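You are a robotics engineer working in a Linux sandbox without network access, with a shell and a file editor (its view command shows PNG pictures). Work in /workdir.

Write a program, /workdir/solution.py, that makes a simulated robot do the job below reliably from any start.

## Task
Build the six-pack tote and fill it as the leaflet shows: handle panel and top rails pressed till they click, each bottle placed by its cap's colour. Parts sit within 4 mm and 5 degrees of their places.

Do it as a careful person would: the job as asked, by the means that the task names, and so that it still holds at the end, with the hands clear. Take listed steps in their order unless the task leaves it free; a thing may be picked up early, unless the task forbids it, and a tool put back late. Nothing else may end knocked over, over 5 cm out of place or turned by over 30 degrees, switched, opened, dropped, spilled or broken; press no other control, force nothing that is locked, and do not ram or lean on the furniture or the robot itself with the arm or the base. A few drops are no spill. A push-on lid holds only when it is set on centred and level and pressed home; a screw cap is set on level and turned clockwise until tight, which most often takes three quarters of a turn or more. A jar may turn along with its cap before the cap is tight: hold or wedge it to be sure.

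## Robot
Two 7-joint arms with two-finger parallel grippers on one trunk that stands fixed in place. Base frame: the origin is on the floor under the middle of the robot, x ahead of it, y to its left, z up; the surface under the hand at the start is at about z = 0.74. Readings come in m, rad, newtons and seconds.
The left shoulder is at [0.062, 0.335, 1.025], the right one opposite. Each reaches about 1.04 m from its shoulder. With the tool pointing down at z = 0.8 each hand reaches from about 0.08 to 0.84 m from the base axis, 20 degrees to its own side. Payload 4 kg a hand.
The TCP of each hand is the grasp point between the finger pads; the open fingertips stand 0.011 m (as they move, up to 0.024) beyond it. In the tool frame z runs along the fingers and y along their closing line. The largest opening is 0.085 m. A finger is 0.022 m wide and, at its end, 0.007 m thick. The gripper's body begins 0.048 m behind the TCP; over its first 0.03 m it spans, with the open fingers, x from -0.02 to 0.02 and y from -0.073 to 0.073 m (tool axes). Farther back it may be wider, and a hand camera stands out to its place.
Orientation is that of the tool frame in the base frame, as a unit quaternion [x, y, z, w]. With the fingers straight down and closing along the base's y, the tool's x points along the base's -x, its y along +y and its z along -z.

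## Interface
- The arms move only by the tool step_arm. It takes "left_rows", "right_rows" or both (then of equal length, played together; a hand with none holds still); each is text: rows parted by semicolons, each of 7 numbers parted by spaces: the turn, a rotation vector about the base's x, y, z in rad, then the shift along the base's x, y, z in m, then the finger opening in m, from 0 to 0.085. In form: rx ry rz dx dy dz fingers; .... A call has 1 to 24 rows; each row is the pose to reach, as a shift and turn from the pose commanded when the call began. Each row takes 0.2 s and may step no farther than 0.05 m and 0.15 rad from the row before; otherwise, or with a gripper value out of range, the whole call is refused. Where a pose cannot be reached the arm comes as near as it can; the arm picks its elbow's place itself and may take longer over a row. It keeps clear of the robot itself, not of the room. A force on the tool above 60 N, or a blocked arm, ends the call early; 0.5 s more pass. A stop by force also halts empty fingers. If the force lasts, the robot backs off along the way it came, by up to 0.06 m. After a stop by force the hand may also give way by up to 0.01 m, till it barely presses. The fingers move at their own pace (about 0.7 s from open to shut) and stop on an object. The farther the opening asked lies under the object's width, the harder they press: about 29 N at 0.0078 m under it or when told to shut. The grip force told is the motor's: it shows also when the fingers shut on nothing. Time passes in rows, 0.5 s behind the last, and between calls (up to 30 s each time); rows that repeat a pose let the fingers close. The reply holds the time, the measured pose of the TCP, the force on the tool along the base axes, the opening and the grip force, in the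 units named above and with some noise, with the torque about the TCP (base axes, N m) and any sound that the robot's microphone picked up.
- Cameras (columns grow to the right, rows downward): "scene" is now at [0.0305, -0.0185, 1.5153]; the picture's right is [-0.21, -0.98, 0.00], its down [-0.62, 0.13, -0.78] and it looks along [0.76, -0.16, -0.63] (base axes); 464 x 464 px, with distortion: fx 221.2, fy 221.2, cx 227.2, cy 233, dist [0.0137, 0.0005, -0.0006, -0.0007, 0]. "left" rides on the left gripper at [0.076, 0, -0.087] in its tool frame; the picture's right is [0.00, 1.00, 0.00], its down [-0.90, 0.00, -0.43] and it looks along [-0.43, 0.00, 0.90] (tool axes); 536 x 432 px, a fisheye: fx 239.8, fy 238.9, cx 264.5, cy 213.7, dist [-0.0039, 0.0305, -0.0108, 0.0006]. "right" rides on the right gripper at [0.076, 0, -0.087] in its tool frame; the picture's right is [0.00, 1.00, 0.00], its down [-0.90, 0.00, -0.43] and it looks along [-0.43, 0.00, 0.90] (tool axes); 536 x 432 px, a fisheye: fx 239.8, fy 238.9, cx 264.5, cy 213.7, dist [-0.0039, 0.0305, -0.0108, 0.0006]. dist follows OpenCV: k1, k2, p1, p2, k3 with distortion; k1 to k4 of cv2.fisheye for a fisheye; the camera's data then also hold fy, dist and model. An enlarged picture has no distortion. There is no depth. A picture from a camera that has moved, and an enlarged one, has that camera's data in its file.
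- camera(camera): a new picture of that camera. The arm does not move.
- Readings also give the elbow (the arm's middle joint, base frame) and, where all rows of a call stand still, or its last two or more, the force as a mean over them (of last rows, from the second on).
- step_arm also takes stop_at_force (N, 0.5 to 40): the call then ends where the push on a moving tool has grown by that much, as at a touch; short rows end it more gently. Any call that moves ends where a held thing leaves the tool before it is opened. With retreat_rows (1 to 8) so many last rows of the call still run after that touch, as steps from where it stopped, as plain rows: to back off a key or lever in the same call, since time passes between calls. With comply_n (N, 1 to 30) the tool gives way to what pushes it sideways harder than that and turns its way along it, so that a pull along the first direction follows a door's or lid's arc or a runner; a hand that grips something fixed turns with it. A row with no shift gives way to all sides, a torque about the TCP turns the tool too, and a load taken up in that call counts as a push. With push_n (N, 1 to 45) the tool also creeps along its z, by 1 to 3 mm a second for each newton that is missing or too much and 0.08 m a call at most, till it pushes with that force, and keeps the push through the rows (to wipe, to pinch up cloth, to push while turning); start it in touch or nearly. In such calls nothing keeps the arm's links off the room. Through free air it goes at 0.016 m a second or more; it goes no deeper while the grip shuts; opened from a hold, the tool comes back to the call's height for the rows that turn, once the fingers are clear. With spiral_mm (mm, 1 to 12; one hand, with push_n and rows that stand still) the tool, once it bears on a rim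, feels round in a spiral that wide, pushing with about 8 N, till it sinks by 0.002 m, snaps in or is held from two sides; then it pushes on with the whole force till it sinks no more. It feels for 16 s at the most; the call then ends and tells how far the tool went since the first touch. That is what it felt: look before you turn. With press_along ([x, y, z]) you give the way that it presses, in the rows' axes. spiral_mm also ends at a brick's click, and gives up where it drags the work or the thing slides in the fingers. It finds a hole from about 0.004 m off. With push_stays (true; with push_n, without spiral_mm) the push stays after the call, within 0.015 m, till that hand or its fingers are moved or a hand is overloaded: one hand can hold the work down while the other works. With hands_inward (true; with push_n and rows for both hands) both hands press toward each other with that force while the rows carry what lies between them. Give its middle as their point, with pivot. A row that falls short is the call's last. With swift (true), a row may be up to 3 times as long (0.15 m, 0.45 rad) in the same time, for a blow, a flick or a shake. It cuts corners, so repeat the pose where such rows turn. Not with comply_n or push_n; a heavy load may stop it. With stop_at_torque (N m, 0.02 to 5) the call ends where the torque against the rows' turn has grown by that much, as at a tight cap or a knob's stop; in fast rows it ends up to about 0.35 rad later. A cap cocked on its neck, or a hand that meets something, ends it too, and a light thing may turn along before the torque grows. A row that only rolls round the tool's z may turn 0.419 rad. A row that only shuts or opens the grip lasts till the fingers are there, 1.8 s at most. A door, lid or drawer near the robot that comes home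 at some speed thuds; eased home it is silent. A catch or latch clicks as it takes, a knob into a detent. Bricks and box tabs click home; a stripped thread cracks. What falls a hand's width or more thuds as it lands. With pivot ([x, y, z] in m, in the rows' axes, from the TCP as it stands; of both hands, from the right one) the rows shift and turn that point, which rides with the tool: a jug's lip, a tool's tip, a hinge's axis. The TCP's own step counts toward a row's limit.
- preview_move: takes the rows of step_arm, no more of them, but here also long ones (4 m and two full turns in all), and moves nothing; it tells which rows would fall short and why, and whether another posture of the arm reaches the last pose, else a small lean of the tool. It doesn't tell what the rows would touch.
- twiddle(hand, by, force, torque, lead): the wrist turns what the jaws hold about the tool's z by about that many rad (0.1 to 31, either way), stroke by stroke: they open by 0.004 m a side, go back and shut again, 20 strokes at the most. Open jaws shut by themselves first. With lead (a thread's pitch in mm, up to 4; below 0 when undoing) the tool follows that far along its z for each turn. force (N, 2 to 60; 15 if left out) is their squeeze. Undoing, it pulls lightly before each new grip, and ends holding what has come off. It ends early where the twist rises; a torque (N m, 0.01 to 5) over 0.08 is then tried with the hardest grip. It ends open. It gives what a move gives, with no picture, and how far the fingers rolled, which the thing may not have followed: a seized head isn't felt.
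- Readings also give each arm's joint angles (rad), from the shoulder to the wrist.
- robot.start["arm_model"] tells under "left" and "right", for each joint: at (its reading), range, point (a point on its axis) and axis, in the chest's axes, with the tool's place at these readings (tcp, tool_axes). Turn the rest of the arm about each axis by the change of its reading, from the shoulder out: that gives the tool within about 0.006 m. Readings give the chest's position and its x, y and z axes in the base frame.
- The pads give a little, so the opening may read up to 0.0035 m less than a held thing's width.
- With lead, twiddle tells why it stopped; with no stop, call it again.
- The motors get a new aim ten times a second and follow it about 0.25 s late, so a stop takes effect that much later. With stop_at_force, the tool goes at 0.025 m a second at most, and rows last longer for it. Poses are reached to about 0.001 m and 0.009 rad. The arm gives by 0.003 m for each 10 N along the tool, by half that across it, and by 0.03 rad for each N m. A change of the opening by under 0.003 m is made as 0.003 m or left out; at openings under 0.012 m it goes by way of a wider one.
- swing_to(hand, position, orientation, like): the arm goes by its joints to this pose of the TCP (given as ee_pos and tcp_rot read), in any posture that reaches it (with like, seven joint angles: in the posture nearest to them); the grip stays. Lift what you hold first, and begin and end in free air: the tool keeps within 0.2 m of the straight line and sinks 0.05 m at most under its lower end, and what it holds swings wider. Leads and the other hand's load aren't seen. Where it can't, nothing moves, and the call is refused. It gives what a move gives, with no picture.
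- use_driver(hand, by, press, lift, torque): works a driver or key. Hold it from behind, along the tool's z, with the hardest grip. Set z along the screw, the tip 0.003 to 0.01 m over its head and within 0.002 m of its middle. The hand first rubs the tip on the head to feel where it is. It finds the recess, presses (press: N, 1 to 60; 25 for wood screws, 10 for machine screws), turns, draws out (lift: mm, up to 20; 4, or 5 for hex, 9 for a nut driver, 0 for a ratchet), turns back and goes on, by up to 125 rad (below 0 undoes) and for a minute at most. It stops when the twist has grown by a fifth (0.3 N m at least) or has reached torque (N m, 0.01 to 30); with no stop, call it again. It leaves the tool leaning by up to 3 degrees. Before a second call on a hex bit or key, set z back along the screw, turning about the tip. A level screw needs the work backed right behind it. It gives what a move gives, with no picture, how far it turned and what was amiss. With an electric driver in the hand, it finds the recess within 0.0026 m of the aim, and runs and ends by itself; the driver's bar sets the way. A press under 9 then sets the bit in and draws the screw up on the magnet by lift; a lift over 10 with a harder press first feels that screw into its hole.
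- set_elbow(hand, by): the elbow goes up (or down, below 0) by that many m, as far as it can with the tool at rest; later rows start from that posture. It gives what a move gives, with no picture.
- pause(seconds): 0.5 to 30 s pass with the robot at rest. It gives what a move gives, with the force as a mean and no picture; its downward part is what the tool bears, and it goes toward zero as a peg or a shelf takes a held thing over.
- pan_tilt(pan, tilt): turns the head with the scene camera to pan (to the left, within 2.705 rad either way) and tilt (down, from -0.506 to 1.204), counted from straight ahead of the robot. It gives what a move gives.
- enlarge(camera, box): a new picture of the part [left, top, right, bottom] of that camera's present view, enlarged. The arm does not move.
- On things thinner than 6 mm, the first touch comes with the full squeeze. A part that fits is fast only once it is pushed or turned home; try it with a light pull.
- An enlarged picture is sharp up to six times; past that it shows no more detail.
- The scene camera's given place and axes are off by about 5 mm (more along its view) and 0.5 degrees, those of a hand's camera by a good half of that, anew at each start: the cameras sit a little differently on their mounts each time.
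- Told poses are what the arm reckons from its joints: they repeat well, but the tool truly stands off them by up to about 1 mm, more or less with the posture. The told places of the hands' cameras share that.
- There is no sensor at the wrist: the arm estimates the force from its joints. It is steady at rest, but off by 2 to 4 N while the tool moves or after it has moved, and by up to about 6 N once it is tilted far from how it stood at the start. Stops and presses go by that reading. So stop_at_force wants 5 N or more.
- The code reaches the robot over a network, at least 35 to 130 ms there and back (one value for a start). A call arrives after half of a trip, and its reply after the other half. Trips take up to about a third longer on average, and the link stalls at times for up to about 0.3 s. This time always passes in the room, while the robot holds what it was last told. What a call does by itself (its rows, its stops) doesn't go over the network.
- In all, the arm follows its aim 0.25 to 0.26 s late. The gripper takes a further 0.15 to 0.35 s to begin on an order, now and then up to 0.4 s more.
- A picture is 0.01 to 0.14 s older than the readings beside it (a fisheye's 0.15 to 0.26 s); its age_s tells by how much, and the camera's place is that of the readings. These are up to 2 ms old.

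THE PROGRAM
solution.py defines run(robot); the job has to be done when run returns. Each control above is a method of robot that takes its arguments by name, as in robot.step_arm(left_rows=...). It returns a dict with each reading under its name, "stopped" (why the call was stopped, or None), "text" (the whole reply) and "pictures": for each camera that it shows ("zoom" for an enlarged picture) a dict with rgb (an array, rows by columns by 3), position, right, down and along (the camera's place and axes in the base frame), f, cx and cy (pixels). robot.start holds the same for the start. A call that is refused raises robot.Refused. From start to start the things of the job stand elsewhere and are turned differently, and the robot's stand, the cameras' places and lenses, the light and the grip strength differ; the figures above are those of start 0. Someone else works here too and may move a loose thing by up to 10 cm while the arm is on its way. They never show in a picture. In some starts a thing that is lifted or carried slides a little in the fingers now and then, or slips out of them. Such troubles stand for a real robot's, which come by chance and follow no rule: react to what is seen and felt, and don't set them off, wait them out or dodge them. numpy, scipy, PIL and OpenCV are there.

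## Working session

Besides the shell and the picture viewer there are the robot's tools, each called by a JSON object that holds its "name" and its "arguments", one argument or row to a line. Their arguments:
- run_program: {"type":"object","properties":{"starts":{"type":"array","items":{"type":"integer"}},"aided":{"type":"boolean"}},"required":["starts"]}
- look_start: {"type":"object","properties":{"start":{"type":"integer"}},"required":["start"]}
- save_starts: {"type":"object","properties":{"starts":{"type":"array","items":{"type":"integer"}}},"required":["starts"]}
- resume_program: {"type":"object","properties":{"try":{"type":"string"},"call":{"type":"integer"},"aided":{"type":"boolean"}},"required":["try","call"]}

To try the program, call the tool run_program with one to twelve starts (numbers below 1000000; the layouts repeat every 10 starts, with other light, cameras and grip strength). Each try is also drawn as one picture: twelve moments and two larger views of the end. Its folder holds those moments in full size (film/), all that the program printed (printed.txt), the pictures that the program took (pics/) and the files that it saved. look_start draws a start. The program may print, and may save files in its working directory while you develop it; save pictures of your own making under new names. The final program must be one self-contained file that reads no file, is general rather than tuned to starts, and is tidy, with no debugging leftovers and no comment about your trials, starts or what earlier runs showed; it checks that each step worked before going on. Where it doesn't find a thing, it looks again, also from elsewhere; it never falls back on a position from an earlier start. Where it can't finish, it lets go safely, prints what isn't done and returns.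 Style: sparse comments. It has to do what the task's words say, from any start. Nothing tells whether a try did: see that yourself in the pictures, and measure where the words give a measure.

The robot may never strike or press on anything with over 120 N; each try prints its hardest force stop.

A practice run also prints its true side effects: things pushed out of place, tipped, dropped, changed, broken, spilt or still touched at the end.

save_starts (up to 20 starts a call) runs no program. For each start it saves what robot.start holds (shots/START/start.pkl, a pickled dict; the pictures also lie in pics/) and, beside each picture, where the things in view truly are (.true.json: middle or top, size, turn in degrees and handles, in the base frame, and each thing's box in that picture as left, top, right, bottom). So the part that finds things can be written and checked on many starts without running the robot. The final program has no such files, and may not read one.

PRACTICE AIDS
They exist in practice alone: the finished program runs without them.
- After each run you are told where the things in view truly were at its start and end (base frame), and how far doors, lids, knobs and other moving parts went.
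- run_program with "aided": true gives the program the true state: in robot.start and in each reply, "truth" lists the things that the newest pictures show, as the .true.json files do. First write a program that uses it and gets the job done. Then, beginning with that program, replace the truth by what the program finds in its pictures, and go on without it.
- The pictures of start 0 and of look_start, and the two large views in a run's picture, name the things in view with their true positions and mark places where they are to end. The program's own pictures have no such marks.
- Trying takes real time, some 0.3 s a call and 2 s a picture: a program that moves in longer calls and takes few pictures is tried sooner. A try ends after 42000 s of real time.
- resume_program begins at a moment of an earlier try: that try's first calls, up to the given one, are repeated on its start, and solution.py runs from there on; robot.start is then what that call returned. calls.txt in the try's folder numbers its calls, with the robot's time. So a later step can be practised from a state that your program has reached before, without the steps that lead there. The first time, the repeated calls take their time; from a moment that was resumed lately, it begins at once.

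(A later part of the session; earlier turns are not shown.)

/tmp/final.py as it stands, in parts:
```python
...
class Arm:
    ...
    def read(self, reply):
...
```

{"name": "run_program", "arguments": {
  "starts": [16,17,12,15,11]
}}

```text
start 16: the program ran to its end; ended at 288 s after 153 calls; force stops 0; side effects: none; picture: runs/027_start16/film.png
truly, at the start (base frame, m): tote floor middle [0.733, -0.151, 0.748], turned -90.0 degrees; end panel middle [0.72, 0.088, 0.806], turned -93.0 degrees; cross divider middle [0.716, 0.012, 0.787], turned -3.0 degrees; end panel middle [0.722, 0.126, 0.806], turned -93.0 degrees; cross divider middle [0.718, 0.05, 0.787], turned -3.0 degrees; plain slat middle [0.723, -0.31, 0.762], turned 1.0 degrees; plain slat middle [0.723, -0.344, 0.762], turned 1.0 degrees; name slat middle [0.724, -0.378, 0.762], turned 1.0 degrees; name slat middle [0.724, -0.412, 0.762], turned 1.0 degrees; plain slat middle [0.725, -0.446, 0.762], turned 1.0 degrees; plain slat middle [0.725, -0.48, 0.762], turned 1.0 degrees; yellow-capped bottle middle [0.602, 0.361, 0.853], turned -152.0 degrees; red-capped bottle middle [0.713, 0.269, 0.853], turned 153.0 degrees; blue-capped bottle middle [0.949, 0.232, 0.853], turned -177.0 degrees; yellow-capped bottle middle [0.685, -0.607, 0.853], turned -58.0 degrees; red-capped bottle middle [0.89, -0.555, 0.853], turned 22.0 degrees
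truly, at the end (base frame, m): tote floor middle [0.61, -0.147, 0.748], turned -89.0 degrees; end panel middle [0.72, 0.088, 0.806], turned -93.0 degrees; cross divider middle [0.716, 0.012, 0.787], turned -3.0 degrees; end panel middle [0.722, 0.126, 0.806], turned -93.0 degrees; cross divider middle [0.718, 0.05, 0.787], turned -3.0 degrees; plain slat middle [0.723, -0.31, 0.762], turned 1.0 degrees; plain slat middle [0.724, -0.344, 0.762], turned 1.0 degrees; name slat middle [0.724, -0.378, 0.762], turned 1.0 degrees; name slat middle [0.724, -0.412, 0.762], turned 1.0 degrees; plain slat middle [0.725, -0.446, 0.762], turned 1.0 degrees; plain slat middle [0.725, -0.48, 0.762], turned 1.0 degrees; yellow-capped bottle middle [0.602, 0.361, 0.853], turned -152.0 degrees; red-capped bottle middle [0.713, 0.269, 0.853], turned 153.0 degrees; blue-capped bottle middle [0.949, 0.232, 0.853], turned -177.0 degrees; yellow-capped bottle middle [0.685, -0.607, 0.853], turned -58.0 degrees; red-capped bottle middle [0.89, -0.555, 0.853], turned 22.0 degrees

start 17: the program ran to its end; ended at 300 s after 168 calls; force stops 0; side effects: none; picture: runs/027_start17/film.png
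truly, at the start (base frame, m): tote floor middle [0.747, -0.148, 0.748], turned -95.0 degrees; end panel middle [0.674, 0.111, 0.806], turned -75.0 degrees; cross divider middle [0.693, 0.037, 0.787], turned 15.0 degrees; end panel middle [0.664, 0.148, 0.806], turned -75.0 degrees; cross divider middle [0.683, 0.074, 0.787], turned 15.0 degrees; plain slat middle [0.794, -0.349, 0.762], turned -21.0 degrees; plain slat middle [0.782, -0.381, 0.762], turned -21.0 degrees; name slat middle [0.77, -0.413, 0.762], turned -21.0 degrees; name slat middle [0.758, -0.445, 0.762], turned -21.0 degrees; plain slat middle [0.746, -0.477, 0.762], turned -21.0 degrees; plain slat middle [0.733, -0.508, 0.762], turned -21.0 degrees; yellow-capped bottle middle [0.614, 0.316, 0.853], turned 98.0 degrees; red-capped bottle middle [0.7, 0.289, 0.853], turned -102.0 degrees; blue-capped bottle middle [0.909, 0.249, 0.853], turned -120.0 degrees; yellow-capped bottle middle [0.708, -0.612, 0.853], turned -80.0 degrees; red-capped bottle middle [0.938, -0.55, 0.853], turned -44.0 degrees
truly, at the end (base frame, m): tote floor middle [0.617, -0.148, 0.748], turned -92.0 degrees; end panel middle [0.674, 0.111, 0.806], turned -75.0 degrees; cross divider middle [0.693, 0.037, 0.787], turned 15.0 degrees; end panel middle [0.664, 0.148, 0.806], turned -75.0 degrees; cross divider middle [0.683, 0.074, 0.787], turned 15.0 degrees; plain slat middle [0.794, -0.349, 0.762], turned -21.0 degrees; plain slat middle [0.782, -0.381, 0.762], turned -21.0 degrees; name slat middle [0.77, -0.413, 0.762], turned -21.0 degrees; name slat middle [0.758, -0.445, 0.762], turned -21.0 degrees; plain slat middle [0.746, -0.477, 0.762], turned -21.0 degrees; plain slat middle [0.733, -0.508, 0.762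], turned -21.0 degrees; yellow-capped bottle middle [0.614, 0.316, 0.853], turned 98.0 degrees; red-capped bottle middle [0.7, 0.289, 0.853], turned -102.0 degrees; blue-capped bottle middle [0.909, 0.249, 0.853], turned -120.0 degrees; yellow-capped bottle middle [0.708, -0.612, 0.853], turned -80.0 degrees; red-capped bottle middle [0.938, -0.55, 0.853], turned -44.0 degrees

start 12: the program ran to its end; ended at 279 s after 164 calls; force stops 0; side effects: none; picture: runs/027_start12/film.png
truly, at the start (base frame, m): tote floor middle [0.709, -0.131, 0.748], turned -96.0 degrees; end panel middle [0.661, 0.136, 0.806], turned -91.0 degrees; cross divider middle [0.659, 0.06, 0.787], turned -1.0 degrees; end panel middle [0.662, 0.174, 0.806], turned -91.0 degrees; cross divider middle [0.66, 0.098, 0.787], turned -1.0 degrees; plain slat middle [0.664, -0.353, 0.762], turned 27.0 degrees; plain slat middle [0.679, -0.383, 0.762], turned 27.0 degrees; name slat middle [0.695, -0.414, 0.762], turned 27.0 degrees; name slat middle [0.71, -0.444, 0.762], turned 27.0 degrees; plain slat middle [0.725, -0.474, 0.762], turned 27.0 degrees; plain slat middle [0.741, -0.505, 0.762], turned 27.0 degrees; yellow-capped bottle middle [0.6, 0.298, 0.853], turned -28.0 degrees; red-capped bottle middle [0.761, 0.382, 0.853], turned -63.0 degrees; blue-capped bottle middle [0.921, 0.286, 0.853], turned -67.0 degrees; yellow-capped bottle middle [0.74, -0.607, 0.853], turned 91.0 degrees; red-capped bottle middle [0.942, -0.589, 0.853], turned 135.0 degrees
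truly, at the end (base frame, m): tote floor middle [0.63, -0.114, 0.748], turned -93.0 degrees; end panel middle [0.661, 0.136, 0.806], turned -91.0 degrees; cross divider middle [0.659, 0.06, 0.787], turned -1.0 degrees; end panel middle [0.662, 0.174, 0.806], turned -91.0 degrees; cross divider middle [0.66, 0.098, 0.787], turned -1.0 degrees; plain slat middle [0.664, -0.353, 0.762], turned 27.0 degrees; plain slat middle [0.679, -0.383, 0.762], turned 27.0 degrees; name slat middle [0.695, -0.414, 0.762], turned 27.0 degrees; name slat middle [0.71, -0.444, 0.762], turned 27.0 degrees; plain slat middle [0.725, -0.474, 0.762], turned 27.0 degrees; plain slat middle [0.741, -0.505, 0.762], turned 27.0 degrees; yellow-capped bottle middle [0.6, 0.298, 0.853], turned -28.0 degrees; red-capped bottle middle [0.761, 0.382, 0.853], turned -63.0 degrees; blue-capped bottle middle [0.921, 0.286, 0.853], turned -67.0 degrees; yellow-capped bottle middle [0.74, -0.607, 0.853], turned 91.0 degrees; red-capped bottle middle [0.942, -0.589, 0.853], turned 135.0 degrees

start 15: the program ran to its end; ended at 323 s after 172 calls; force stops 0; side effects: none; picture: runs/027_start15/film.png
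truly, at the start (base frame, m): tote floor middle [0.712, -0.169, 0.748], turned -91.0 degrees; end panel middle [0.714, 0.12, 0.806], turned -87.0 degrees; cross divider middle [0.718, 0.045, 0.787], turned 3.0 degrees; end panel middle [0.711, 0.158, 0.806], turned -87.0 degrees; cross divider middle [0.716, 0.083, 0.787], turned 3.0 degrees; plain slat middle [0.668, -0.367, 0.762], turned 16.0 degrees; plain slat middle [0.677, -0.399, 0.762], turned 16.0 degrees; name slat middle [0.686, -0.432, 0.762], turned 16.0 degrees; name slat middle [0.695, -0.465, 0.762], turned 16.0 degrees; plain slat middle [0.704, -0.498, 0.762], turned 16.0 degrees; plain slat middle [0.714, -0.53, 0.762], turned 16.0 degrees; yellow-capped bottle middle [0.568, 0.308, 0.853], turned 148.0 degrees; red-capped bottle middle [0.752, 0.312, 0.853], turned 154.0 degrees; blue-capped bottle middle [0.902, 0.304, 0.853], turned -15.0 degrees; yellow-capped bottle middle [0.707, -0.638, 0.853], turned -70.0 degrees; red-capped bottle middle [0.89, -0.6, 0.853], turned -133.0 degrees
truly, at the end (base frame, m): tote floor middle [0.629, -0.138, 0.748], turned -86.0 degrees; end panel middle [0.714, 0.12, 0.806], turned -87.0 degrees; cross divider middle [0.718, 0.045, 0.787], turned 3.0 degrees; end panel middle [0.711, 0.158, 0.806], turned -87.0 degrees; cross divider middle [0.716, 0.083, 0.787], turned 3.0 degrees; plain slat middle [0.668, -0.367, 0.762], turned 16.0 degrees; plain slat middle [0.677, -0.399, 0.762], turned 16.0 degrees; name slat middle [0.686, -0.432, 0.762], turned 16.0 degrees; name slat middle [0.695, -0.465, 0.762], turned 16.0 degrees; plain slat middle [0.704, -0.498, 0.762], turned 16.0 degrees; plain slat middle [0.714, -0.53, 0.762], turned 16.0 degrees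; yellow-capped bottle middle [0.568, 0.308, 0.853], turned 148.0 degrees; red-capped bottle middle [0.752, 0.312, 0.853], turned 154.0 degrees; blue-capped bottle middle [0.902, 0.304, 0.853], turned -15.0 degrees; yellow-capped bottle middle [0.707, -0.638, 0.853], turned -70.0 degrees; red-capped bottle middle [0.89, -0.6, 0.853], turned -133.0 degrees

start 11: the program ran to its end; ended at 309 s after 173 calls; force stops 0; side effects: none; picture: runs/027_start11/film.png
truly, at the start (base frame, m): tote floor middle [0.719, -0.164, 0.748], turned -85.0 degrees; end panel middle [0.69, 0.112, 0.806], turned -78.0 degrees; cross divider middle [0.705, 0.038, 0.787], turned 12.0 degrees; end panel middle [0.682, 0.149, 0.806], turned -78.0 degrees; cross divider middle [0.697, 0.075, 0.787], turned 12.0 degrees; plain slat middle [0.622, -0.354, 0.762], turned 20.0 degrees; plain slat middle [0.634, -0.386, 0.762], turned 20.0 degrees; name slat middle [0.646, -0.418, 0.762], turned 20.0 degrees; name slat middle [0.657, -0.45, 0.762], turned 20.0 degrees; plain slat middle [0.669, -0.482, 0.762], turned 20.0 degrees; plain slat middle [0.681, -0.514, 0.762], turned 20.0 degrees; yellow-capped bottle middle [0.569, 0.32, 0.853], turned -101.0 degrees; red-capped bottle middle [0.689, 0.312, 0.853], turned -66.0 degrees; blue-capped bottle middle [0.895, 0.358, 0.853], turned 170.0 degrees; yellow-capped bottle middle [0.664, -0.604, 0.853], turned 84.0 degrees; red-capped bottle middle [0.862, -0.667, 0.853], turned 110.0 degrees
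truly, at the end (base frame, m): tote floor middle [0.623, -0.151, 0.748], turned -82.0 degrees; end panel middle [0.69, 0.112, 0.806], turned -78.0 degrees; cross divider middle [0.705, 0.038, 0.787], turned 12.0 degrees; end panel middle [0.682, 0.149, 0.806], turned -78.0 degrees; cross divider middle [0.697, 0.075, 0.787], turned 12.0 degrees; plain slat middle [0.622, -0.354, 0.762], turned 20.0 degrees; plain slat middle [0.634, -0.386, 0.762], turned 20.0 degrees; name slat middle [0.646, -0.418, 0.762], turned 20.0 degrees; name slat middle [0.657, -0.45, 0.762], turned 20.0 degrees; plain slat middle [0.669, -0.482, 0.762], turned 20.0 degrees; plain slat middle [0.681, -0.514, 0.762], turned 20.0 degrees; yellow-capped bottle middle [0.569, 0.32, 0.853], turned -101.0 degrees; red-capped bottle middle [0.689, 0.312, 0.853], turned -66.0 degrees; blue-capped bottle middle [0.895, 0.358, 0.853], turned 170.0 degrees; yellow-capped bottle middle [0.664, -0.604, 0.853], turned 84.0 degrees; red-capped bottle middle [0.862, -0.667, 0.853], turned 110.0 degrees
```

```bash
cd /workdir; ls; ls src dev; wc -l src/*.py; grep -h pushed runs/027_start*/notes.txt | head -40
```

```text
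dev
pics
runs
shots
solution.py
src
src_v19
src_v24
src_v25
start0
dev:
b.sh
b1.py
b2.py
b3.py
b4.py
b5.py
base0.py
build.sh
dry.py
ex1.py
ex2.py
ex3.py
ex4.py
ex5.py
ex6.py
ex7.py
f.py
final.py
head.py
inj.py
kin0.py
m1.pkl
m1.py
m2.py
meas.py
mont.py
n.sh
off.py
q.py
r1.py
r2.py
r3.py
r4.py
rep.py
t1.py
t2.py
top.py

src:
a_geom.py
b_shapes.py
c_vision.py
c_x_fallen.py
d_arm.py
e_eyes.py
f_plan.py
g_bench.py
h_job.py
   117 src/a_geom.py
   299 src/b_shapes.py
   324 src/c_vision.py
   110 src/c_x_fallen.py
   190 src/d_arm.py
    62 src/e_eyes.py
   303 src/f_plan.py
   373 src/g_bench.py
   945 src/h_job.py
  2723 total
  94  161 pushed floor False [712.5 -163.3 779.5|-179.98 -40.00 4.99] [616.4 -157.3 756.4|0.00 0.00 4.96] [619.6 -159.0 756.4|-0.01 0.01 8.05]
 109  192 pushed top rail False [859.2 -161.8 778.9|-179.99 -30.00 -12.22] [751.0 -97.4 740.6|0.00 0.00 77.75] [752.8 -97.7 740.6|-0.00 -0.00 77.81]
 156  280 pushed floor False [618.7 -171.3 780.7|-179.98 -30.00 8.09] [629.6 -184.0 756.4|-0.01 0.01 8.05] [629.8 -178.2 756.2|0.00 0.01 8.32]
 172  309 pushed floor False [624.8 -165.2 780.3|-179.97 -29.99 8.32] [619.8 -148.2 756.2|0.00 0.01 8.32] [623.8 -152.5 756.2|-0.01 0.01 8.42]
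  89  156 pushed floor False [707.0 -129.1 780.7|-179.97 -30.04 -5.73] [622.2 -114.3 756.2|0.00 0.00 -5.69] [626.1 -114.4 756.2|-0.01 -0.01 -3.67]
 148  252 pushed floor False [622.1 -125.9 779.8|-179.98 -30.01 -3.70] [636.1 -139.4 756.2|-0.01 -0.01 -3.67] [638.3 -138.3 756.0|0.00 -0.02 -3.56]
 163  279 pushed floor False [635.6 -126.1 780.3|-179.98 -30.02 -3.58] [628.3 -108.3 756.0|0.00 -0.02 -3.56] [630.3 -112.9 756.1|-0.01 -0.03 -2.92]
 115  209 pushed floor False [703.8 -164.9 779.1|179.97 -40.02 -0.23] [622.7 -136.6 755.8|0.00 0.00 -0.30] [625.1 -140.7 755.8|-0.04 -0.03 3.00]
 155  292 pushed floor False [623.4 -153.6 780.0|179.96 -30.04 3.08] [635.1 -165.7 755.8|-0.04 -0.03 3.00] [636.1 -163.2 756.1|-0.08 -0.04 4.38]
 171  323 pushed floor False [632.9 -151.2 780.2|179.89 -30.05 4.48] [626.1 -133.2 756.1|-0.08 -0.04 4.38] [627.7 -138.4 755.8|-0.10 -0.05 4.49]
  89  165 pushed floor False [726.3 -151.4 779.8|179.98 -40.03 0.03] [605.4 -151.5 756.3|0.00 0.00 -0.02] [608.1 -152.7 756.2|-0.00 -0.00 0.47]
 105  201 pushed top rail False [903.7 -54.7 776.1|180.00 -50.00 -5.78] [740.2 -135.9 740.2|0.00 0.00 84.15] [745.4 -133.1 740.3|-0.00 0.00 84.30]
 139  262 pushed floor False [605.8 -164.0 780.6|179.99 -30.02 0.51] [618.1 -177.7 756.2|-0.00 -0.00 0.47] [617.6 -173.8 756.1|-0.02 -0.01 1.30]
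 152  287 pushed floor False [615.5 -160.9 780.6|179.96 -30.02 1.34] [607.6 -143.8 756.1|-0.02 -0.01 1.30] [610.8 -147.7 755.9|-0.04 -0.01 1.45]
  97  176 pushed floor False [739.6 -148.7 779.7|-179.99 -39.99 -5.28] [611.2 -148.8 756.3|0.00 0.00 -5.30] [611.5 -149.6 756.4|-0.01 0.03 -4.66]
 117  210 pushed top rail False [926.7 -113.1 776.0|-179.99 -50.00 -14.96] [746.0 -195.3 740.2|0.00 0.00 -74.95] [748.3 -194.2 740.2|0.00 0.00 -74.65]
 151  268 pushed floor False [607.5 -161.8 780.7|180.00 -29.97 -4.69] [621.5 -174.6 756.4|-0.01 0.03 -4.66] [624.2 -174.4 756.5|-0.02 0.04 -2.38]
 167  300 pushed floor False [621.9 -162.7 780.8|179.98 -29.96 -2.40] [614.2 -144.4 756.5|-0.02 0.04 -2.38] [616.5 -148.1 756.5|-0.02 0.06 -2.51]
```

```bash
cd /workdir; python3 dev/final.py; wc -l solution.py; python3 -c "import ast;ast.parse(open('solution.py').read())"; cp -r src src_v27; (for s in 8 13 115 116 125 126 128; do python3 dev/dry.py $s $((s+1)); done > /tmp/dry_re.txt 2>&1 &) ; sed -n 1,60p dev/dry.py
```

```text
2683 lines, longest 156
2683 solution.py
# dry.py SEED0 SEED1 : plans the whole job on random layouts, with an ideal robot and no pictures
import sys,time,os
os.environ['OMP_NUM_THREADS']=os.environ['OPENBLAS_NUM_THREADS']='1'
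exec(open('/workdir/dev/top.py').read())
cv2.setNumThreads(1)
LOG=[]
def note(*a): LOG.append(' '.join(map(_fmt,a)))
START=pickle.load(open('/workdir/runs/025_start30/log.pkl','rb'))['start']
class Fake:
    class Refused(Exception): pass
    start=START
def layout(seed,wide=1.0):
    rng=np.random.default_rng(seed); job=Job(Fake()); job.height=0.74
    job.rim=np.array([(.495,-.76),(1.2,-.76),(1.2,.47),(.495,.47)],np.float32)
    job.table=Shape('table').solid([(*c/MM,z) for c in job.rim for z in (-40,0)])
    g=grid(np.array([.8,0]),.96,.012); g=np.c_[g,np.full(len(g),.74)]; job.top=g[job.on_table(g,.01)]
    def rack(name,shape,kinds,pitch,foot):
        base=Thing(name,shape,np.eye(4)); return [base]+[part(k,flat(0,(i-(len(kinds)-1)/2)*pitch,foot,0),base) for i,k in enumerate(kinds)]
    B=BOTTLES
    while True:
        spec=[([Thing('floor',FLOOR,np.eye(4))],(.69,.755),(-.2,-.12),(-8,8)),([Thing('leaflet',LEAFLET,np.eye(4))],(.94,1.02),(-.18,-.02),(-12,12)),
          (rack('panel rack',PANEL_RACK,[CROSS_DIVIDER]*2+[END_PANEL]*2+[HANDLE_PANEL],.038,.018),(.6,.75),(.05,.16),(-22,22)),
          (rack('slat rack',SLAT_RACK,[PLAIN]*2+[NAMED]*2+[PLAIN]*2,.034,.006),(.63,.78),(-.48,-.38),(-29,29)),
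          ([part(TOP_RAIL,np.eye(4))],(.53,.62),(-.34,-.04),(55,125)),([part(TOP_RAIL,np.eye(4))],(.85,.95),(-.26,-.04),(55,125) if rng.random()<.8 else (0,180)),
          ([part(B['yellow'],np.eye(4))],(.555,.64),(.26,.41),(0,0)),([part(B['red'],np.eye(4))],(.62,.78),(.25,.41),(0,0)),([part(B['blue'],np.eye(4))],(.8,.96),(.14,.41),(0,0)),
          ([part(B['blue'],np.eye(4))],(.555,.66),(-.725,-.56),(0,0)),([part(B['yellow'],np.eye(4))],(.62,.78),(-.72,-.56),(0,0)),([part(B['red'],np.eye(4))],(.81,.96),(-.72,-.54),(0,0))]
        job.things=[]
        for things,xs,ys,yaws in spec:
            for _ in range(60):
                put(things,flat(rng.uniform(*xs),rng.uniform(*ys),.74+.016*(things[0].name=='floor'),rng.uniform(*yaws)))
                pts=np.vstack([apply(T,s.wires) for s,T in pieces_of(things)])
                if job.clearance(pieces_of(job.things))(pts).min()>(.018 if things[0].round else .011): break
            else: break
            job.things+=things
        else: break
    job.floor,job.leaflet=job.things[:2]
    for a in job.arms.values(): a.T=a.aim=a.rest; a.elbow=a.posture(a.T)[1]; a.q=a.posture(a.T)[2]; a.job=job
    job.steps=WOODWORK+RAILS+[(BOTTLES[(CAPS*2)[i]],CELLS[i]) for i in (1,0,2,4,3,5)]
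    return job
def go(self,T):
    self.T=self.aim=T; sw=self.swivel(T); _,self.elbow,self.q=self.posture(T,sw)
    if self.load: self.load.T=T@self.hold
def send(self,poses,**o):
    job=self.job
    for T in poses:
        s=max(self.slack(T),self.slack(T,OUTWARD))
        if s<-.008: note('REACH',self.name,s/MM,T,sys._getframe(2).f_code.co_name); break
    if not o:
        obs=job.around(self.load)+job.other(self).pieces()
        for T in list(poses)[1::2]:
            g=gap(hand_at(T,self.width),obs,.001)
            if g<-.0015: note('BUMP',self.name,g/MM,T,sys._getframe(2).f_code.co_name); break
    T=poses[-1]
    if self.load and 'stop_at_force' in o:
        low=min(apply(T@self.hold@t,s.hull)[:,2].min() for s,t in self.load.pieces)
        if low<job.height: T=raised(T,job.height-low)
    go(self,T)
def grip(self,o): self.opening=self.width=o; return o
def seize(self,thing,grasp,width):
    self.opening=0; self.width=self.held_width=width; self.load=thing; self.hold=inv(self.T)@thing.T; return True
```

{"name": "run_program", "arguments": {
  "starts": [100,101,102,103,104,105,106,107,108,109]
}}

```text
start 100: the program ran to its end; ended at 1807 s after 1206 calls; force stops 0; side effects: none; picture: runs/028_start100/film.png
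truly, at the start (base frame, m): tote floor middle [0.705, -0.185, 0.748], turned -93.0 degrees; end panel middle [0.626, 0.095, 0.806], turned -79.0 degrees; cross divider middle [0.641, 0.02, 0.787], turned 11.0 degrees; end panel middle [0.618, 0.132, 0.806], turned -79.0 degrees; cross divider middle [0.633, 0.057, 0.787], turned 11.0 degrees; plain slat middle [0.75, -0.377, 0.762], turned 5.0 degrees; plain slat middle [0.753, -0.411, 0.762], turned 5.0 degrees; name slat middle [0.756, -0.445, 0.762], turned 5.0 degrees; name slat middle [0.759, -0.479, 0.762], turned 5.0 degrees; plain slat middle [0.762, -0.513, 0.762], turned 5.0 degrees; plain slat middle [0.765, -0.547, 0.762], turned 5.0 degrees; yellow-capped bottle middle [0.605, 0.323, 0.853], turned -170.0 degrees; red-capped bottle middle [0.695, 0.334, 0.853], turned -82.0 degrees; blue-capped bottle middle [0.883, 0.147, 0.853], turned 87.0 degrees; yellow-capped bottle middle [0.715, -0.686, 0.853], turned -84.0 degrees; red-capped bottle middle [0.828, -0.679, 0.853], turned 117.0 degrees
truly, at the end (base frame, m): tote floor middle [0.621, -0.177, 0.748], turned -93.0 degrees; end panel middle [0.627, -0.069, 0.804], turned 87.0 degrees; cross divider middle [0.619, -0.212, 0.785], turned -3.0 degrees; end panel middle [0.616, -0.285, 0.804], turned -93.0 degrees; cross divider middle [0.622, -0.142, 0.785], turned -3.0 degrees; plain slat middle [0.55, -0.173, 0.772], turned 87.0 degrees; name slat middle [0.55, -0.173, 0.804], turned 87.0 degrees; plain slat middle [0.55, -0.173, 0.835], turned 87.0 degrees; plain slat middle [0.692, -0.18, 0.835], turned 87.0 degrees; yellow-capped bottle middle [0.587, -0.107, 0.869], turned -172.0 degrees; red-capped bottle middle [0.658, -0.179, 0.869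], turned -130.0 degrees; blue-capped bottle middle [0.581, -0.243, 0.869], turned 70.0 degrees; yellow-capped bottle middle [0.66, -0.108, 0.869], turned 4.0 degrees; red-capped bottle middle [0.586, -0.174, 0.869], turned 114.0 degrees; blue-capped bottle middle [0.654, -0.248, 0.869], turned -62.0 degrees; handle panel middle [0.621, -0.177, 0.853], turned -93.0 degrees
The tote is built and filled.

start 101: the program ran to its end; ended at 1798 s after 1207 calls; force stops 0; side effects: none; picture: runs/028_start101/film.png
truly, at the start (base frame, m): tote floor middle [0.719, -0.164, 0.748], turned -85.0 degrees; end panel middle [0.69, 0.112, 0.806], turned -78.0 degrees; cross divider middle [0.705, 0.038, 0.787], turned 12.0 degrees; end panel middle [0.682, 0.149, 0.806], turned -78.0 degrees; cross divider middle [0.697, 0.075, 0.787], turned 12.0 degrees; plain slat middle [0.622, -0.354, 0.762], turned 20.0 degrees; plain slat middle [0.634, -0.386, 0.762], turned 20.0 degrees; name slat middle [0.646, -0.418, 0.762], turned 20.0 degrees; name slat middle [0.657, -0.45, 0.762], turned 20.0 degrees; plain slat middle [0.669, -0.482, 0.762], turned 20.0 degrees; plain slat middle [0.681, -0.514, 0.762], turned 20.0 degrees; yellow-capped bottle middle [0.569, 0.32, 0.853], turned -101.0 degrees; red-capped bottle middle [0.689, 0.312, 0.853], turned -66.0 degrees; blue-capped bottle middle [0.895, 0.358, 0.853], turned 170.0 degrees; yellow-capped bottle middle [0.664, -0.604, 0.853], turned 84.0 degrees; red-capped bottle middle [0.862, -0.667, 0.853], turned 110.0 degrees
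truly, at the end (base frame, m): tote floor middle [0.617, -0.15, 0.748], turned -85.0 degrees; end panel middle [0.608, -0.042, 0.804], turned 95.0 degrees; cross divider middle [0.62, -0.185, 0.785], turned 4.0 degrees; end panel middle [0.626, -0.258, 0.804], turned -85.0 degrees; cross divider middle [0.614, -0.115, 0.785], turned 5.0 degrees; plain slat middle [0.546, -0.156, 0.772], turned 95.0 degrees; name slat middle [0.546, -0.156, 0.804], turned 95.0 degrees; plain slat middle [0.688, -0.144, 0.835], turned 95.0 degrees; plain slat middle [0.546, -0.156, 0.835], turned 95.0 degrees; yellow-capped bottle middle [0.574, -0.082, 0.869], turned -81.0 degrees; red-capped bottle middle [0.652, -0.147, 0.869], turned -60.0 degrees; blue-capped bottle middle [0.587, -0.221, 0.869], turned 145.0 degrees; yellow-capped bottle middle [0.648, -0.078, 0.869], turned 179.0 degrees; red-capped bottle middle [0.58, -0.153, 0.869], turned 114.0 degrees; blue-capped bottle middle [0.66, -0.217, 0.869], turned 118.0 degrees; handle panel middle [0.617, -0.15, 0.853], turned -85.0 degrees
The tote is built and filled.

start 102: the program ran to its end; ended at 1838 s after 1175 calls; force stops 0; side effects: none; picture: runs/028_start102/film.png
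truly, at the start (base frame, m): tote floor middle [0.709, -0.131, 0.748], turned -96.0 degrees; end panel middle [0.661, 0.136, 0.806], turned -91.0 degrees; cross divider middle [0.659, 0.06, 0.787], turned -1.0 degrees; end panel middle [0.662, 0.174, 0.806], turned -91.0 degrees; cross divider middle [0.66, 0.098, 0.787], turned -1.0 degrees; plain slat middle [0.664, -0.353, 0.762], turned 27.0 degrees; plain slat middle [0.679, -0.383, 0.762], turned 27.0 degrees; name slat middle [0.695, -0.414, 0.762], turned 27.0 degrees; name slat middle [0.71, -0.444, 0.762], turned 27.0 degrees; plain slat middle [0.725, -0.474, 0.762], turned 27.0 degrees; plain slat middle [0.741, -0.505, 0.762], turned 27.0 degrees; yellow-capped bottle middle [0.6, 0.298, 0.853], turned -28.0 degrees; red-capped bottle middle [0.761, 0.382, 0.853], turned -63.0 degrees; blue-capped bottle middle [0.921, 0.286, 0.853], turned -67.0 degrees; yellow-capped bottle middle [0.74, -0.607, 0.853], turned 91.0 degrees; red-capped bottle middle [0.942, -0.589, 0.853], turned 135.0 degrees
truly, at the end (base frame, m): tote floor middle [0.625, -0.122, 0.748], turned -95.0 degrees; end panel middle [0.635, -0.014, 0.804], turned 85.0 degrees; cross divider middle [0.628, -0.087, 0.785], turned -5.0 degrees; end panel middle [0.615, -0.23, 0.804], turned -95.0 degrees; cross divider middle [0.621, -0.157, 0.785], turned -6.0 degrees; plain slat middle [0.554, -0.115, 0.772], turned 85.0 degrees; name slat middle [0.554, -0.115, 0.804], turned 85.0 degrees; plain slat middle [0.696, -0.129, 0.835], turned 85.0 degrees; plain slat middle [0.554, -0.115, 0.835], turned 85.0 degrees; yellow-capped bottle middle [0.596, -0.05, 0.869], turned -33.0 degrees; red-capped bottle middle [0.66, -0.127,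 0.869], turned -98.0 degrees; blue-capped bottle middle [0.582, -0.187, 0.869], turned -27.0 degrees; yellow-capped bottle middle [0.668, -0.056, 0.869], turned 161.0 degrees; red-capped bottle middle [0.587, -0.12, 0.869], turned 145.0 degrees; blue-capped bottle middle [0.656, -0.195, 0.869], turned -119.0 degrees; handle panel middle [0.625, -0.122, 0.853], turned -95.0 degrees
The tote is built and filled.

start 103: the program ran to its end; ended at 1802 s after 1102 calls; force stops 0; side effects: none; picture: runs/028_start103/film.png
truly, at the start (base frame, m): tote floor middle [0.72, -0.15, 0.748], turned -90.0 degrees; end panel middle [0.656, 0.132, 0.806], turned -102.0 degrees; cross divider middle [0.641, 0.058, 0.787], turned -12.0 degrees; end panel middle [0.664, 0.17, 0.806], turned -102.0 degrees; cross divider middle [0.648, 0.095, 0.787], turned -12.0 degrees; plain slat middle [0.736, -0.332, 0.762], turned 17.0 degrees; plain slat middle [0.747, -0.365, 0.762], turned 17.0 degrees; name slat middle [0.757, -0.397, 0.762], turned 17.0 degrees; name slat middle [0.767, -0.429, 0.762], turned 17.0 degrees; plain slat middle [0.777, -0.462, 0.762], turned 17.0 degrees; plain slat middle [0.787, -0.494, 0.762], turned 17.0 degrees; yellow-capped bottle middle [0.615, 0.392, 0.853], turned -91.0 degrees; red-capped bottle middle [0.695, 0.297, 0.853], turned -102.0 degrees; blue-capped bottle middle [0.864, 0.395, 0.853], turned 6.0 degrees; yellow-capped bottle middle [0.663, -0.592, 0.853], turned 15.0 degrees; red-capped bottle middle [0.862, -0.641, 0.853], turned -166.0 degrees
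truly, at the end (base frame, m): tote floor middle [0.627, -0.147, 0.748], turned -90.0 degrees; end panel middle [0.627, -0.039, 0.804], turned 90.0 degrees; cross divider middle [0.626, -0.182, 0.785], turned 0.0 degrees; end panel middle [0.626, -0.255, 0.804], turned -90.0 degrees; cross divider middle [0.626, -0.112, 0.785], turned 0.0 degrees; plain slat middle [0.555, -0.147, 0.772], turned 90.0 degrees; name slat middle [0.555, -0.147, 0.804], turned 90.0 degrees; plain slat middle [0.697, -0.147, 0.835], turned 90.0 degrees; plain slat middle [0.555, -0.147, 0.835], turned 90.0 degrees; yellow-capped bottle middle [0.59, -0.077, 0.869], turned -76.0 degrees; red-capped bottle middle [0.591, -0.145, 0.869], turned -72.0 degrees; blue-capped bottle middle [0.59, -0.216, 0.869], turned -25.0 degrees; yellow-capped bottle middle [0.664, -0.077, 0.869], turned 105.0 degrees; red-capped bottle middle [0.663, -0.148, 0.869], turned -106.0 degrees; blue-capped bottle middle [0.663, -0.216, 0.869], turned -114.0 degrees; handle panel middle [0.627, -0.147, 0.853], turned -90.0 degrees
The tote is built and filled.

start 104: the program ran to its end; ended at 1465 s after 909 calls; force stops 0; side effects: none; picture: runs/028_start104/film.png
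truly, at the start (base frame, m): tote floor middle [0.74, -0.194, 0.748], turned -94.0 degrees; end panel middle [0.619, 0.063, 0.806], turned -92.0 degrees; cross divider middle [0.617, -0.013, 0.787], turned -2.0 degrees; end panel middle [0.62, 0.101, 0.806], turned -92.0 degrees; cross divider middle [0.618, 0.025, 0.787], turned -2.0 degrees; plain slat middle [0.692, -0.356, 0.762], turned 2.0 degrees; plain slat middle [0.693, -0.39, 0.762], turned 2.0 degrees; name slat middle [0.694, -0.424, 0.762], turned 2.0 degrees; name slat middle [0.695, -0.458, 0.762], turned 2.0 degrees; plain slat middle [0.696, -0.492, 0.762], turned 2.0 degrees; plain slat middle [0.697, -0.526, 0.762], turned 2.0 degrees; yellow-capped bottle middle [0.595, 0.276, 0.853], turned -117.0 degrees; red-capped bottle middle [0.689, 0.307, 0.853], turned -100.0 degrees; blue-capped bottle middle [0.804, 0.237, 0.853], turned 63.0 degrees; yellow-capped bottle middle [0.621, -0.591, 0.853], turned -89.0 degrees; red-capped bottle middle [0.904, -0.666, 0.853], turned 40.0 degrees
truly, at the end (base frame, m): tote floor middle [0.568, -0.175, 0.748], turned -93.0 degrees; end panel middle [0.573, -0.068, 0.804], turned 87.0 degrees; cross divider middle [0.569, -0.14, 0.785], turned -3.0 degrees; end panel middle [0.561, -0.283, 0.804], turned -93.0 degrees; cross divider middle [0.565, -0.21, 0.785], turned -3.0 degrees; plain slat middle [0.638, -0.179, 0.772], turned 87.0 degrees; plain slat middle [0.496, -0.172, 0.772], turned 87.0 degrees; name slat middle [0.638, -0.179, 0.804], turned 87.0 degrees; name slat middle [0.496, -0.171, 0.804], turned 87.0 degrees; plain slat middle [0.638, -0.179, 0.835], turned 87.0 degrees; plain slat middle [0.496, -0.171, 0.835], turned 87.0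 degrees; yellow-capped bottle middle [0.595, 0.276, 0.853], turned -117.0 degrees; red-capped bottle middle [0.689, 0.307, 0.853], turned -100.0 degrees; blue-capped bottle middle [0.804, 0.237, 0.853], turned 63.0 degrees; yellow-capped bottle middle [0.621, -0.591, 0.853], turned -89.0 degrees; red-capped bottle middle [0.904, -0.666, 0.853], turned 40.0 degrees
Stopped, as the right arm has no free way. Not in place: top rail, red-capped bottle, yellow-capped bottle, blue-capped bottle, red-capped bottle, yellow-capped bottle, blue-capped bottle

start 105: the program ran to its end; ended at 2037 s after 1302 calls; force stops 0; side effects: none; picture: runs/028_start105/film.png
truly, at the start (base frame, m): tote floor middle [0.712, -0.169, 0.748], turned -91.0 degrees; end panel middle [0.714, 0.12, 0.806], turned -87.0 degrees; cross divider middle [0.718, 0.045, 0.787], turned 3.0 degrees; end panel middle [0.711, 0.158, 0.806], turned -87.0 degrees; cross divider middle [0.716, 0.083, 0.787], turned 3.0 degrees; plain slat middle [0.668, -0.367, 0.762], turned 16.0 degrees; plain slat middle [0.677, -0.399, 0.762], turned 16.0 degrees; name slat middle [0.686, -0.432, 0.762], turned 16.0 degrees; name slat middle [0.695, -0.465, 0.762], turned 16.0 degrees; plain slat middle [0.704, -0.498, 0.762], turned 16.0 degrees; plain slat middle [0.714, -0.53, 0.762], turned 16.0 degrees; yellow-capped bottle middle [0.568, 0.308, 0.853], turned 148.0 degrees; red-capped bottle middle [0.752, 0.312, 0.853], turned 154.0 degrees; blue-capped bottle middle [0.902, 0.304, 0.853], turned -15.0 degrees; yellow-capped bottle middle [0.707, -0.638, 0.853], turned -70.0 degrees; red-capped bottle middle [0.89, -0.6, 0.853], turned -133.0 degrees
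truly, at the end (base frame, m): tote floor middle [0.618, -0.137, 0.748], turned -91.0 degrees; end panel middle [0.62, -0.029, 0.804], turned 89.0 degrees; cross divider middle [0.618, -0.102, 0.785], turned -1.0 degrees; end panel middle [0.616, -0.246, 0.804], turned -91.0 degrees; cross divider middle [0.617, -0.172, 0.785], turned -1.0 degrees; plain slat middle [0.547, -0.136, 0.772], turned 89.0 degrees; name slat middle [0.689, -0.139, 0.804], turned 89.0 degrees; name slat middle [0.546, -0.136, 0.804], turned 89.0 degrees; plain slat middle [0.546, -0.136, 0.835], turned 89.0 degrees; plain slat middle [0.689, -0.139, 0.835], turned 89.0 degrees; yellow-capped bottle middle [0.583, -0.068, 0.869], turned 102.0 degrees; red-capped bottle middle [0.654, -0.137, 0.869], turned -177.0 degrees; blue-capped bottle middle [0.58, -0.207, 0.869], turned 29.0 degrees; yellow-capped bottle middle [0.655, -0.068, 0.869], turned 19.0 degrees; red-capped bottle middle [0.582, -0.137, 0.869], turned -134.0 degrees; blue-capped bottle middle [0.654, -0.209, 0.869], turned -34.0 degrees
The tote is built and filled.

start 106: the program ran to its end; ended at 2825 s after 1067 calls; force stops 0; side effects: tote slat on the floor; picture: runs/028_start106/film.png
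truly, at the start (base frame, m): tote floor middle [0.733, -0.151, 0.748], turned -90.0 degrees; end panel middle [0.72, 0.088, 0.806], turned -93.0 degrees; cross divider middle [0.716, 0.012, 0.787], turned -3.0 degrees; end panel middle [0.722, 0.126, 0.806], turned -93.0 degrees; cross divider middle [0.718, 0.05, 0.787], turned -3.0 degrees; plain slat middle [0.723, -0.31, 0.762], turned 1.0 degrees; plain slat middle [0.723, -0.344, 0.762], turned 1.0 degrees; name slat middle [0.724, -0.378, 0.762], turned 1.0 degrees; name slat middle [0.724, -0.412, 0.762], turned 1.0 degrees; plain slat middle [0.725, -0.446, 0.762], turned 1.0 degrees; plain slat middle [0.725, -0.48, 0.762], turned 1.0 degrees; yellow-capped bottle middle [0.602, 0.361, 0.853], turned -152.0 degrees; red-capped bottle middle [0.713, 0.269, 0.853], turned 153.0 degrees; blue-capped bottle middle [0.949, 0.232, 0.853], turned -177.0 degrees; yellow-capped bottle middle [0.685, -0.607, 0.853], turned -58.0 degrees; red-capped bottle middle [0.89, -0.555, 0.853], turned 22.0 degrees
truly, at the end (base frame, m): tote floor middle [0.607, -0.151, 0.748], turned -90.0 degrees; end panel middle [0.607, -0.042, 0.804], turned 90.0 degrees; cross divider middle [0.607, -0.116, 0.785], turned 0.0 degrees; end panel middle [0.607, -0.259, 0.804], turned -90.0 degrees; cross divider middle [0.607, -0.186, 0.785], turned 0.0 degrees; plain slat middle [0.536, -0.151, 0.772], turned 90.0 degrees; plain slat middle [0.678, -0.151, 0.772], turned 90.0 degrees; name slat middle [0.678, -0.15, 0.804], turned 90.0 degrees; name slat middle [0.12, -0.38, 0.003], turned 135.0 degrees; plain slat middle [0.724, -0.447, 0.762], turned 1.0 degrees; plain slat middle [0.725, -0.48, 0.762], turned 1.0 degrees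; yellow-capped bottle middle [0.602, 0.361, 0.853], turned -152.0 degrees; red-capped bottle middle [0.713, 0.269, 0.853], turned 153.0 degrees; blue-capped bottle middle [0.949, 0.232, 0.853], turned -177.0 degrees; yellow-capped bottle middle [0.685, -0.607, 0.853], turned -58.0 degrees; red-capped bottle middle [0.89, -0.555, 0.853], turned 22.0 degrees
Stopped, as the name slat is not to be seen. Not in place: name slat, plain slat, plain slat, top rail, top rail, red-capped bottle, yellow-capped bottle, blue-capped bottle, red-capped bottle, yellow-capped bottle, blue-capped bottle

start 107: the program ran to its end; ended at 1877 s after 1177 calls; force stops 0; side effects: none; picture: runs/028_start107/film.png
truly, at the start (base frame, m): tote floor middle [0.747, -0.148, 0.748], turned -95.0 degrees; end panel middle [0.674, 0.111, 0.806], turned -75.0 degrees; cross divider middle [0.693, 0.038, 0.787], turned 15.0 degrees; end panel middle [0.664, 0.148, 0.806], turned -75.0 degrees; cross divider middle [0.683, 0.074, 0.787], turned 15.0 degrees; plain slat middle [0.794, -0.349, 0.762], turned -21.0 degrees; plain slat middle [0.782, -0.381, 0.762], turned -21.0 degrees; name slat middle [0.77, -0.413, 0.762], turned -21.0 degrees; name slat middle [0.758, -0.444, 0.762], turned -21.0 degrees; plain slat middle [0.746, -0.476, 0.762], turned -21.0 degrees; plain slat middle [0.734, -0.508, 0.762], turned -21.0 degrees; yellow-capped bottle middle [0.614, 0.317, 0.853], turned 98.0 degrees; red-capped bottle middle [0.7, 0.289, 0.853], turned -102.0 degrees; blue-capped bottle middle [0.909, 0.249, 0.853], turned -120.0 degrees; yellow-capped bottle middle [0.708, -0.612, 0.853], turned -80.0 degrees; red-capped bottle middle [0.939, -0.549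, 0.853], turned -44.0 degrees
truly, at the end (base frame, m): tote floor middle [0.614, -0.14, 0.748], turned -95.0 degrees; end panel middle [0.623, -0.032, 0.804], turned 85.0 degrees; cross divider middle [0.61, -0.174, 0.785], turned -5.0 degrees; end panel middle [0.604, -0.247, 0.804], turned -95.0 degrees; cross divider middle [0.617, -0.105, 0.785], turned -5.0 degrees; plain slat middle [0.543, -0.134, 0.835], turned 85.0 degrees; plain slat middle [0.684, -0.146, 0.835], turned 85.0 degrees; name slat middle [0.543, -0.133, 0.804], turned 85.0 degrees; plain slat middle [0.543, -0.133, 0.772], turned 85.0 degrees; yellow-capped bottle middle [0.585, -0.066, 0.869], turned 93.0 degrees; red-capped bottle middle [0.651, -0.142, 0.869], turned -77.0 degrees; blue-capped bottle middle [0.572, -0.205, 0.869], turned -80.0 degrees; yellow-capped bottle middle [0.656, -0.073, 0.869], turned 5.0 degrees; red-capped bottle middle [0.578, -0.137, 0.869], turned -34.0 degrees; blue-capped bottle middle [0.643, -0.213, 0.869], turned -69.0 degrees; handle panel middle [0.614, -0.14, 0.853], turned -95.0 degrees
The tote is built and filled.

start 108: the program ran to its end; ended at 1783 s after 1108 calls; force stops 0; side effects: none; picture: runs/028_start108/film.png
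truly, at the start (base frame, m): tote floor middle [0.732, -0.17, 0.748], turned -89.0 degrees; end panel middle [0.675, 0.102, 0.806], turned -102.0 degrees; cross divider middle [0.659, 0.028, 0.787], turned -12.0 degrees; end panel middle [0.683, 0.14, 0.806], turned -102.0 degrees; cross divider middle [0.667, 0.065, 0.787], turned -12.0 degrees; plain slat middle [0.655, -0.351, 0.762], turned -5.0 degrees; plain slat middle [0.652, -0.385, 0.762], turned -5.0 degrees; name slat middle [0.649, -0.419, 0.762], turned -5.0 degrees; name slat middle [0.646, -0.453, 0.762], turned -5.0 degrees; plain slat middle [0.643, -0.487, 0.762], turned -5.0 degrees; plain slat middle [0.64, -0.521, 0.762], turned -5.0 degrees; yellow-capped bottle middle [0.568, 0.401, 0.853], turned -113.0 degrees; red-capped bottle middle [0.629, 0.301, 0.853], turned -9.0 degrees; blue-capped bottle middle [0.844, 0.285, 0.853], turned 76.0 degrees; yellow-capped bottle middle [0.707, -0.618, 0.853], turned -85.0 degrees; red-capped bottle middle [0.851, -0.599, 0.853], turned -65.0 degrees
truly, at the end (base frame, m): tote floor middle [0.614, -0.152, 0.748], turned -89.0 degrees; end panel middle [0.611, -0.044, 0.804], turned 91.0 degrees; cross divider middle [0.614, -0.187, 0.785], turned 1.0 degrees; end panel middle [0.617, -0.26, 0.804], turned -89.0 degrees; cross divider middle [0.613, -0.117, 0.785], turned 1.0 degrees; plain slat middle [0.543, -0.154, 0.772], turned 91.0 degrees; name slat middle [0.543, -0.153, 0.804], turned 91.0 degrees; plain slat middle [0.685, -0.151, 0.835], turned 92.0 degrees; plain slat middle [0.543, -0.154, 0.835], turned 91.0 degrees; yellow-capped bottle middle [0.575, -0.082, 0.869], turned -171.0 degrees; red-capped bottle middle [0.578,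 -0.152, 0.869], turned 22.0 degrees; blue-capped bottle middle [0.581, -0.222, 0.869], turned 107.0 degrees; yellow-capped bottle middle [0.649, -0.082, 0.869], turned 7.0 degrees; red-capped bottle middle [0.65, -0.151, 0.869], turned -49.0 degrees; blue-capped bottle middle [0.653, -0.222, 0.869], turned 106.0 degrees; handle panel middle [0.614, -0.152, 0.853], turned -89.0 degrees
The tote is built and filled.

start 109: the program ran to its end; ended at 2017 s after 1221 calls; force stops 0; side effects: none; picture: runs/028_start109/film.png
truly, at the start (base frame, m): tote floor middle [0.696, -0.142, 0.748], turned 89.0 degrees; end panel middle [0.675, 0.141, 0.806], turned -93.0 degrees; cross divider middle [0.671, 0.065, 0.787], turned -3.0 degrees; end panel middle [0.677, 0.179, 0.806], turned -93.0 degrees; cross divider middle [0.673, 0.103, 0.787], turned -3.0 degrees; plain slat middle [0.676, -0.329, 0.762], turned 4.0 degrees; plain slat middle [0.679, -0.362, 0.762], turned 4.0 degrees; name slat middle [0.681, -0.396, 0.762], turned 4.0 degrees; name slat middle [0.684, -0.43, 0.762], turned 4.0 degrees; plain slat middle [0.686, -0.464, 0.762], turned 4.0 degrees; plain slat middle [0.689, -0.498, 0.762], turned 4.0 degrees; yellow-capped bottle middle [0.591, 0.328, 0.853], turned -100.0 degrees; red-capped bottle middle [0.717, 0.331, 0.853], turned -103.0 degrees; blue-capped bottle middle [0.909, 0.335, 0.853], turned -165.0 degrees; yellow-capped bottle middle [0.697, -0.641, 0.853], turned 49.0 degrees; red-capped bottle middle [0.9, -0.706, 0.853], turned 59.0 degrees
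truly, at the end (base frame, m): tote floor middle [0.628, -0.136, 0.748], turned 89.0 degrees; end panel middle [0.629, -0.028, 0.804], turned 89.0 degrees; cross divider middle [0.627, -0.171, 0.785], turned -1.0 degrees; end panel middle [0.627, -0.244, 0.804], turned -91.0 degrees; cross divider middle [0.628, -0.101, 0.785], turned -1.0 degrees; plain slat middle [0.557, -0.135, 0.772], turned 89.0 degrees; name slat middle [0.699, -0.137, 0.804], turned 89.0 degrees; name slat middle [0.557, -0.135, 0.804], turned 89.0 degrees; plain slat middle [0.699, -0.137, 0.835], turned 89.0 degrees; plain slat middle [0.557, -0.136, 0.835], turned 89.0 degrees; yellow-capped bottle middle [0.593, -0.066, 0.869], turned -98.0 degrees; red-capped bottle middle [0.664, -0.137, 0.869], turned -74.0 degrees; blue-capped bottle middle [0.591, -0.204, 0.869], turned -136.0 degrees; yellow-capped bottle middle [0.665, -0.066, 0.869], turned 138.0 degrees; red-capped bottle middle [0.592, -0.137, 0.869], turned 85.0 degrees; blue-capped bottle middle [0.663, -0.206, 0.869], turned -156.0 degrees
The tote is built and filled.
```

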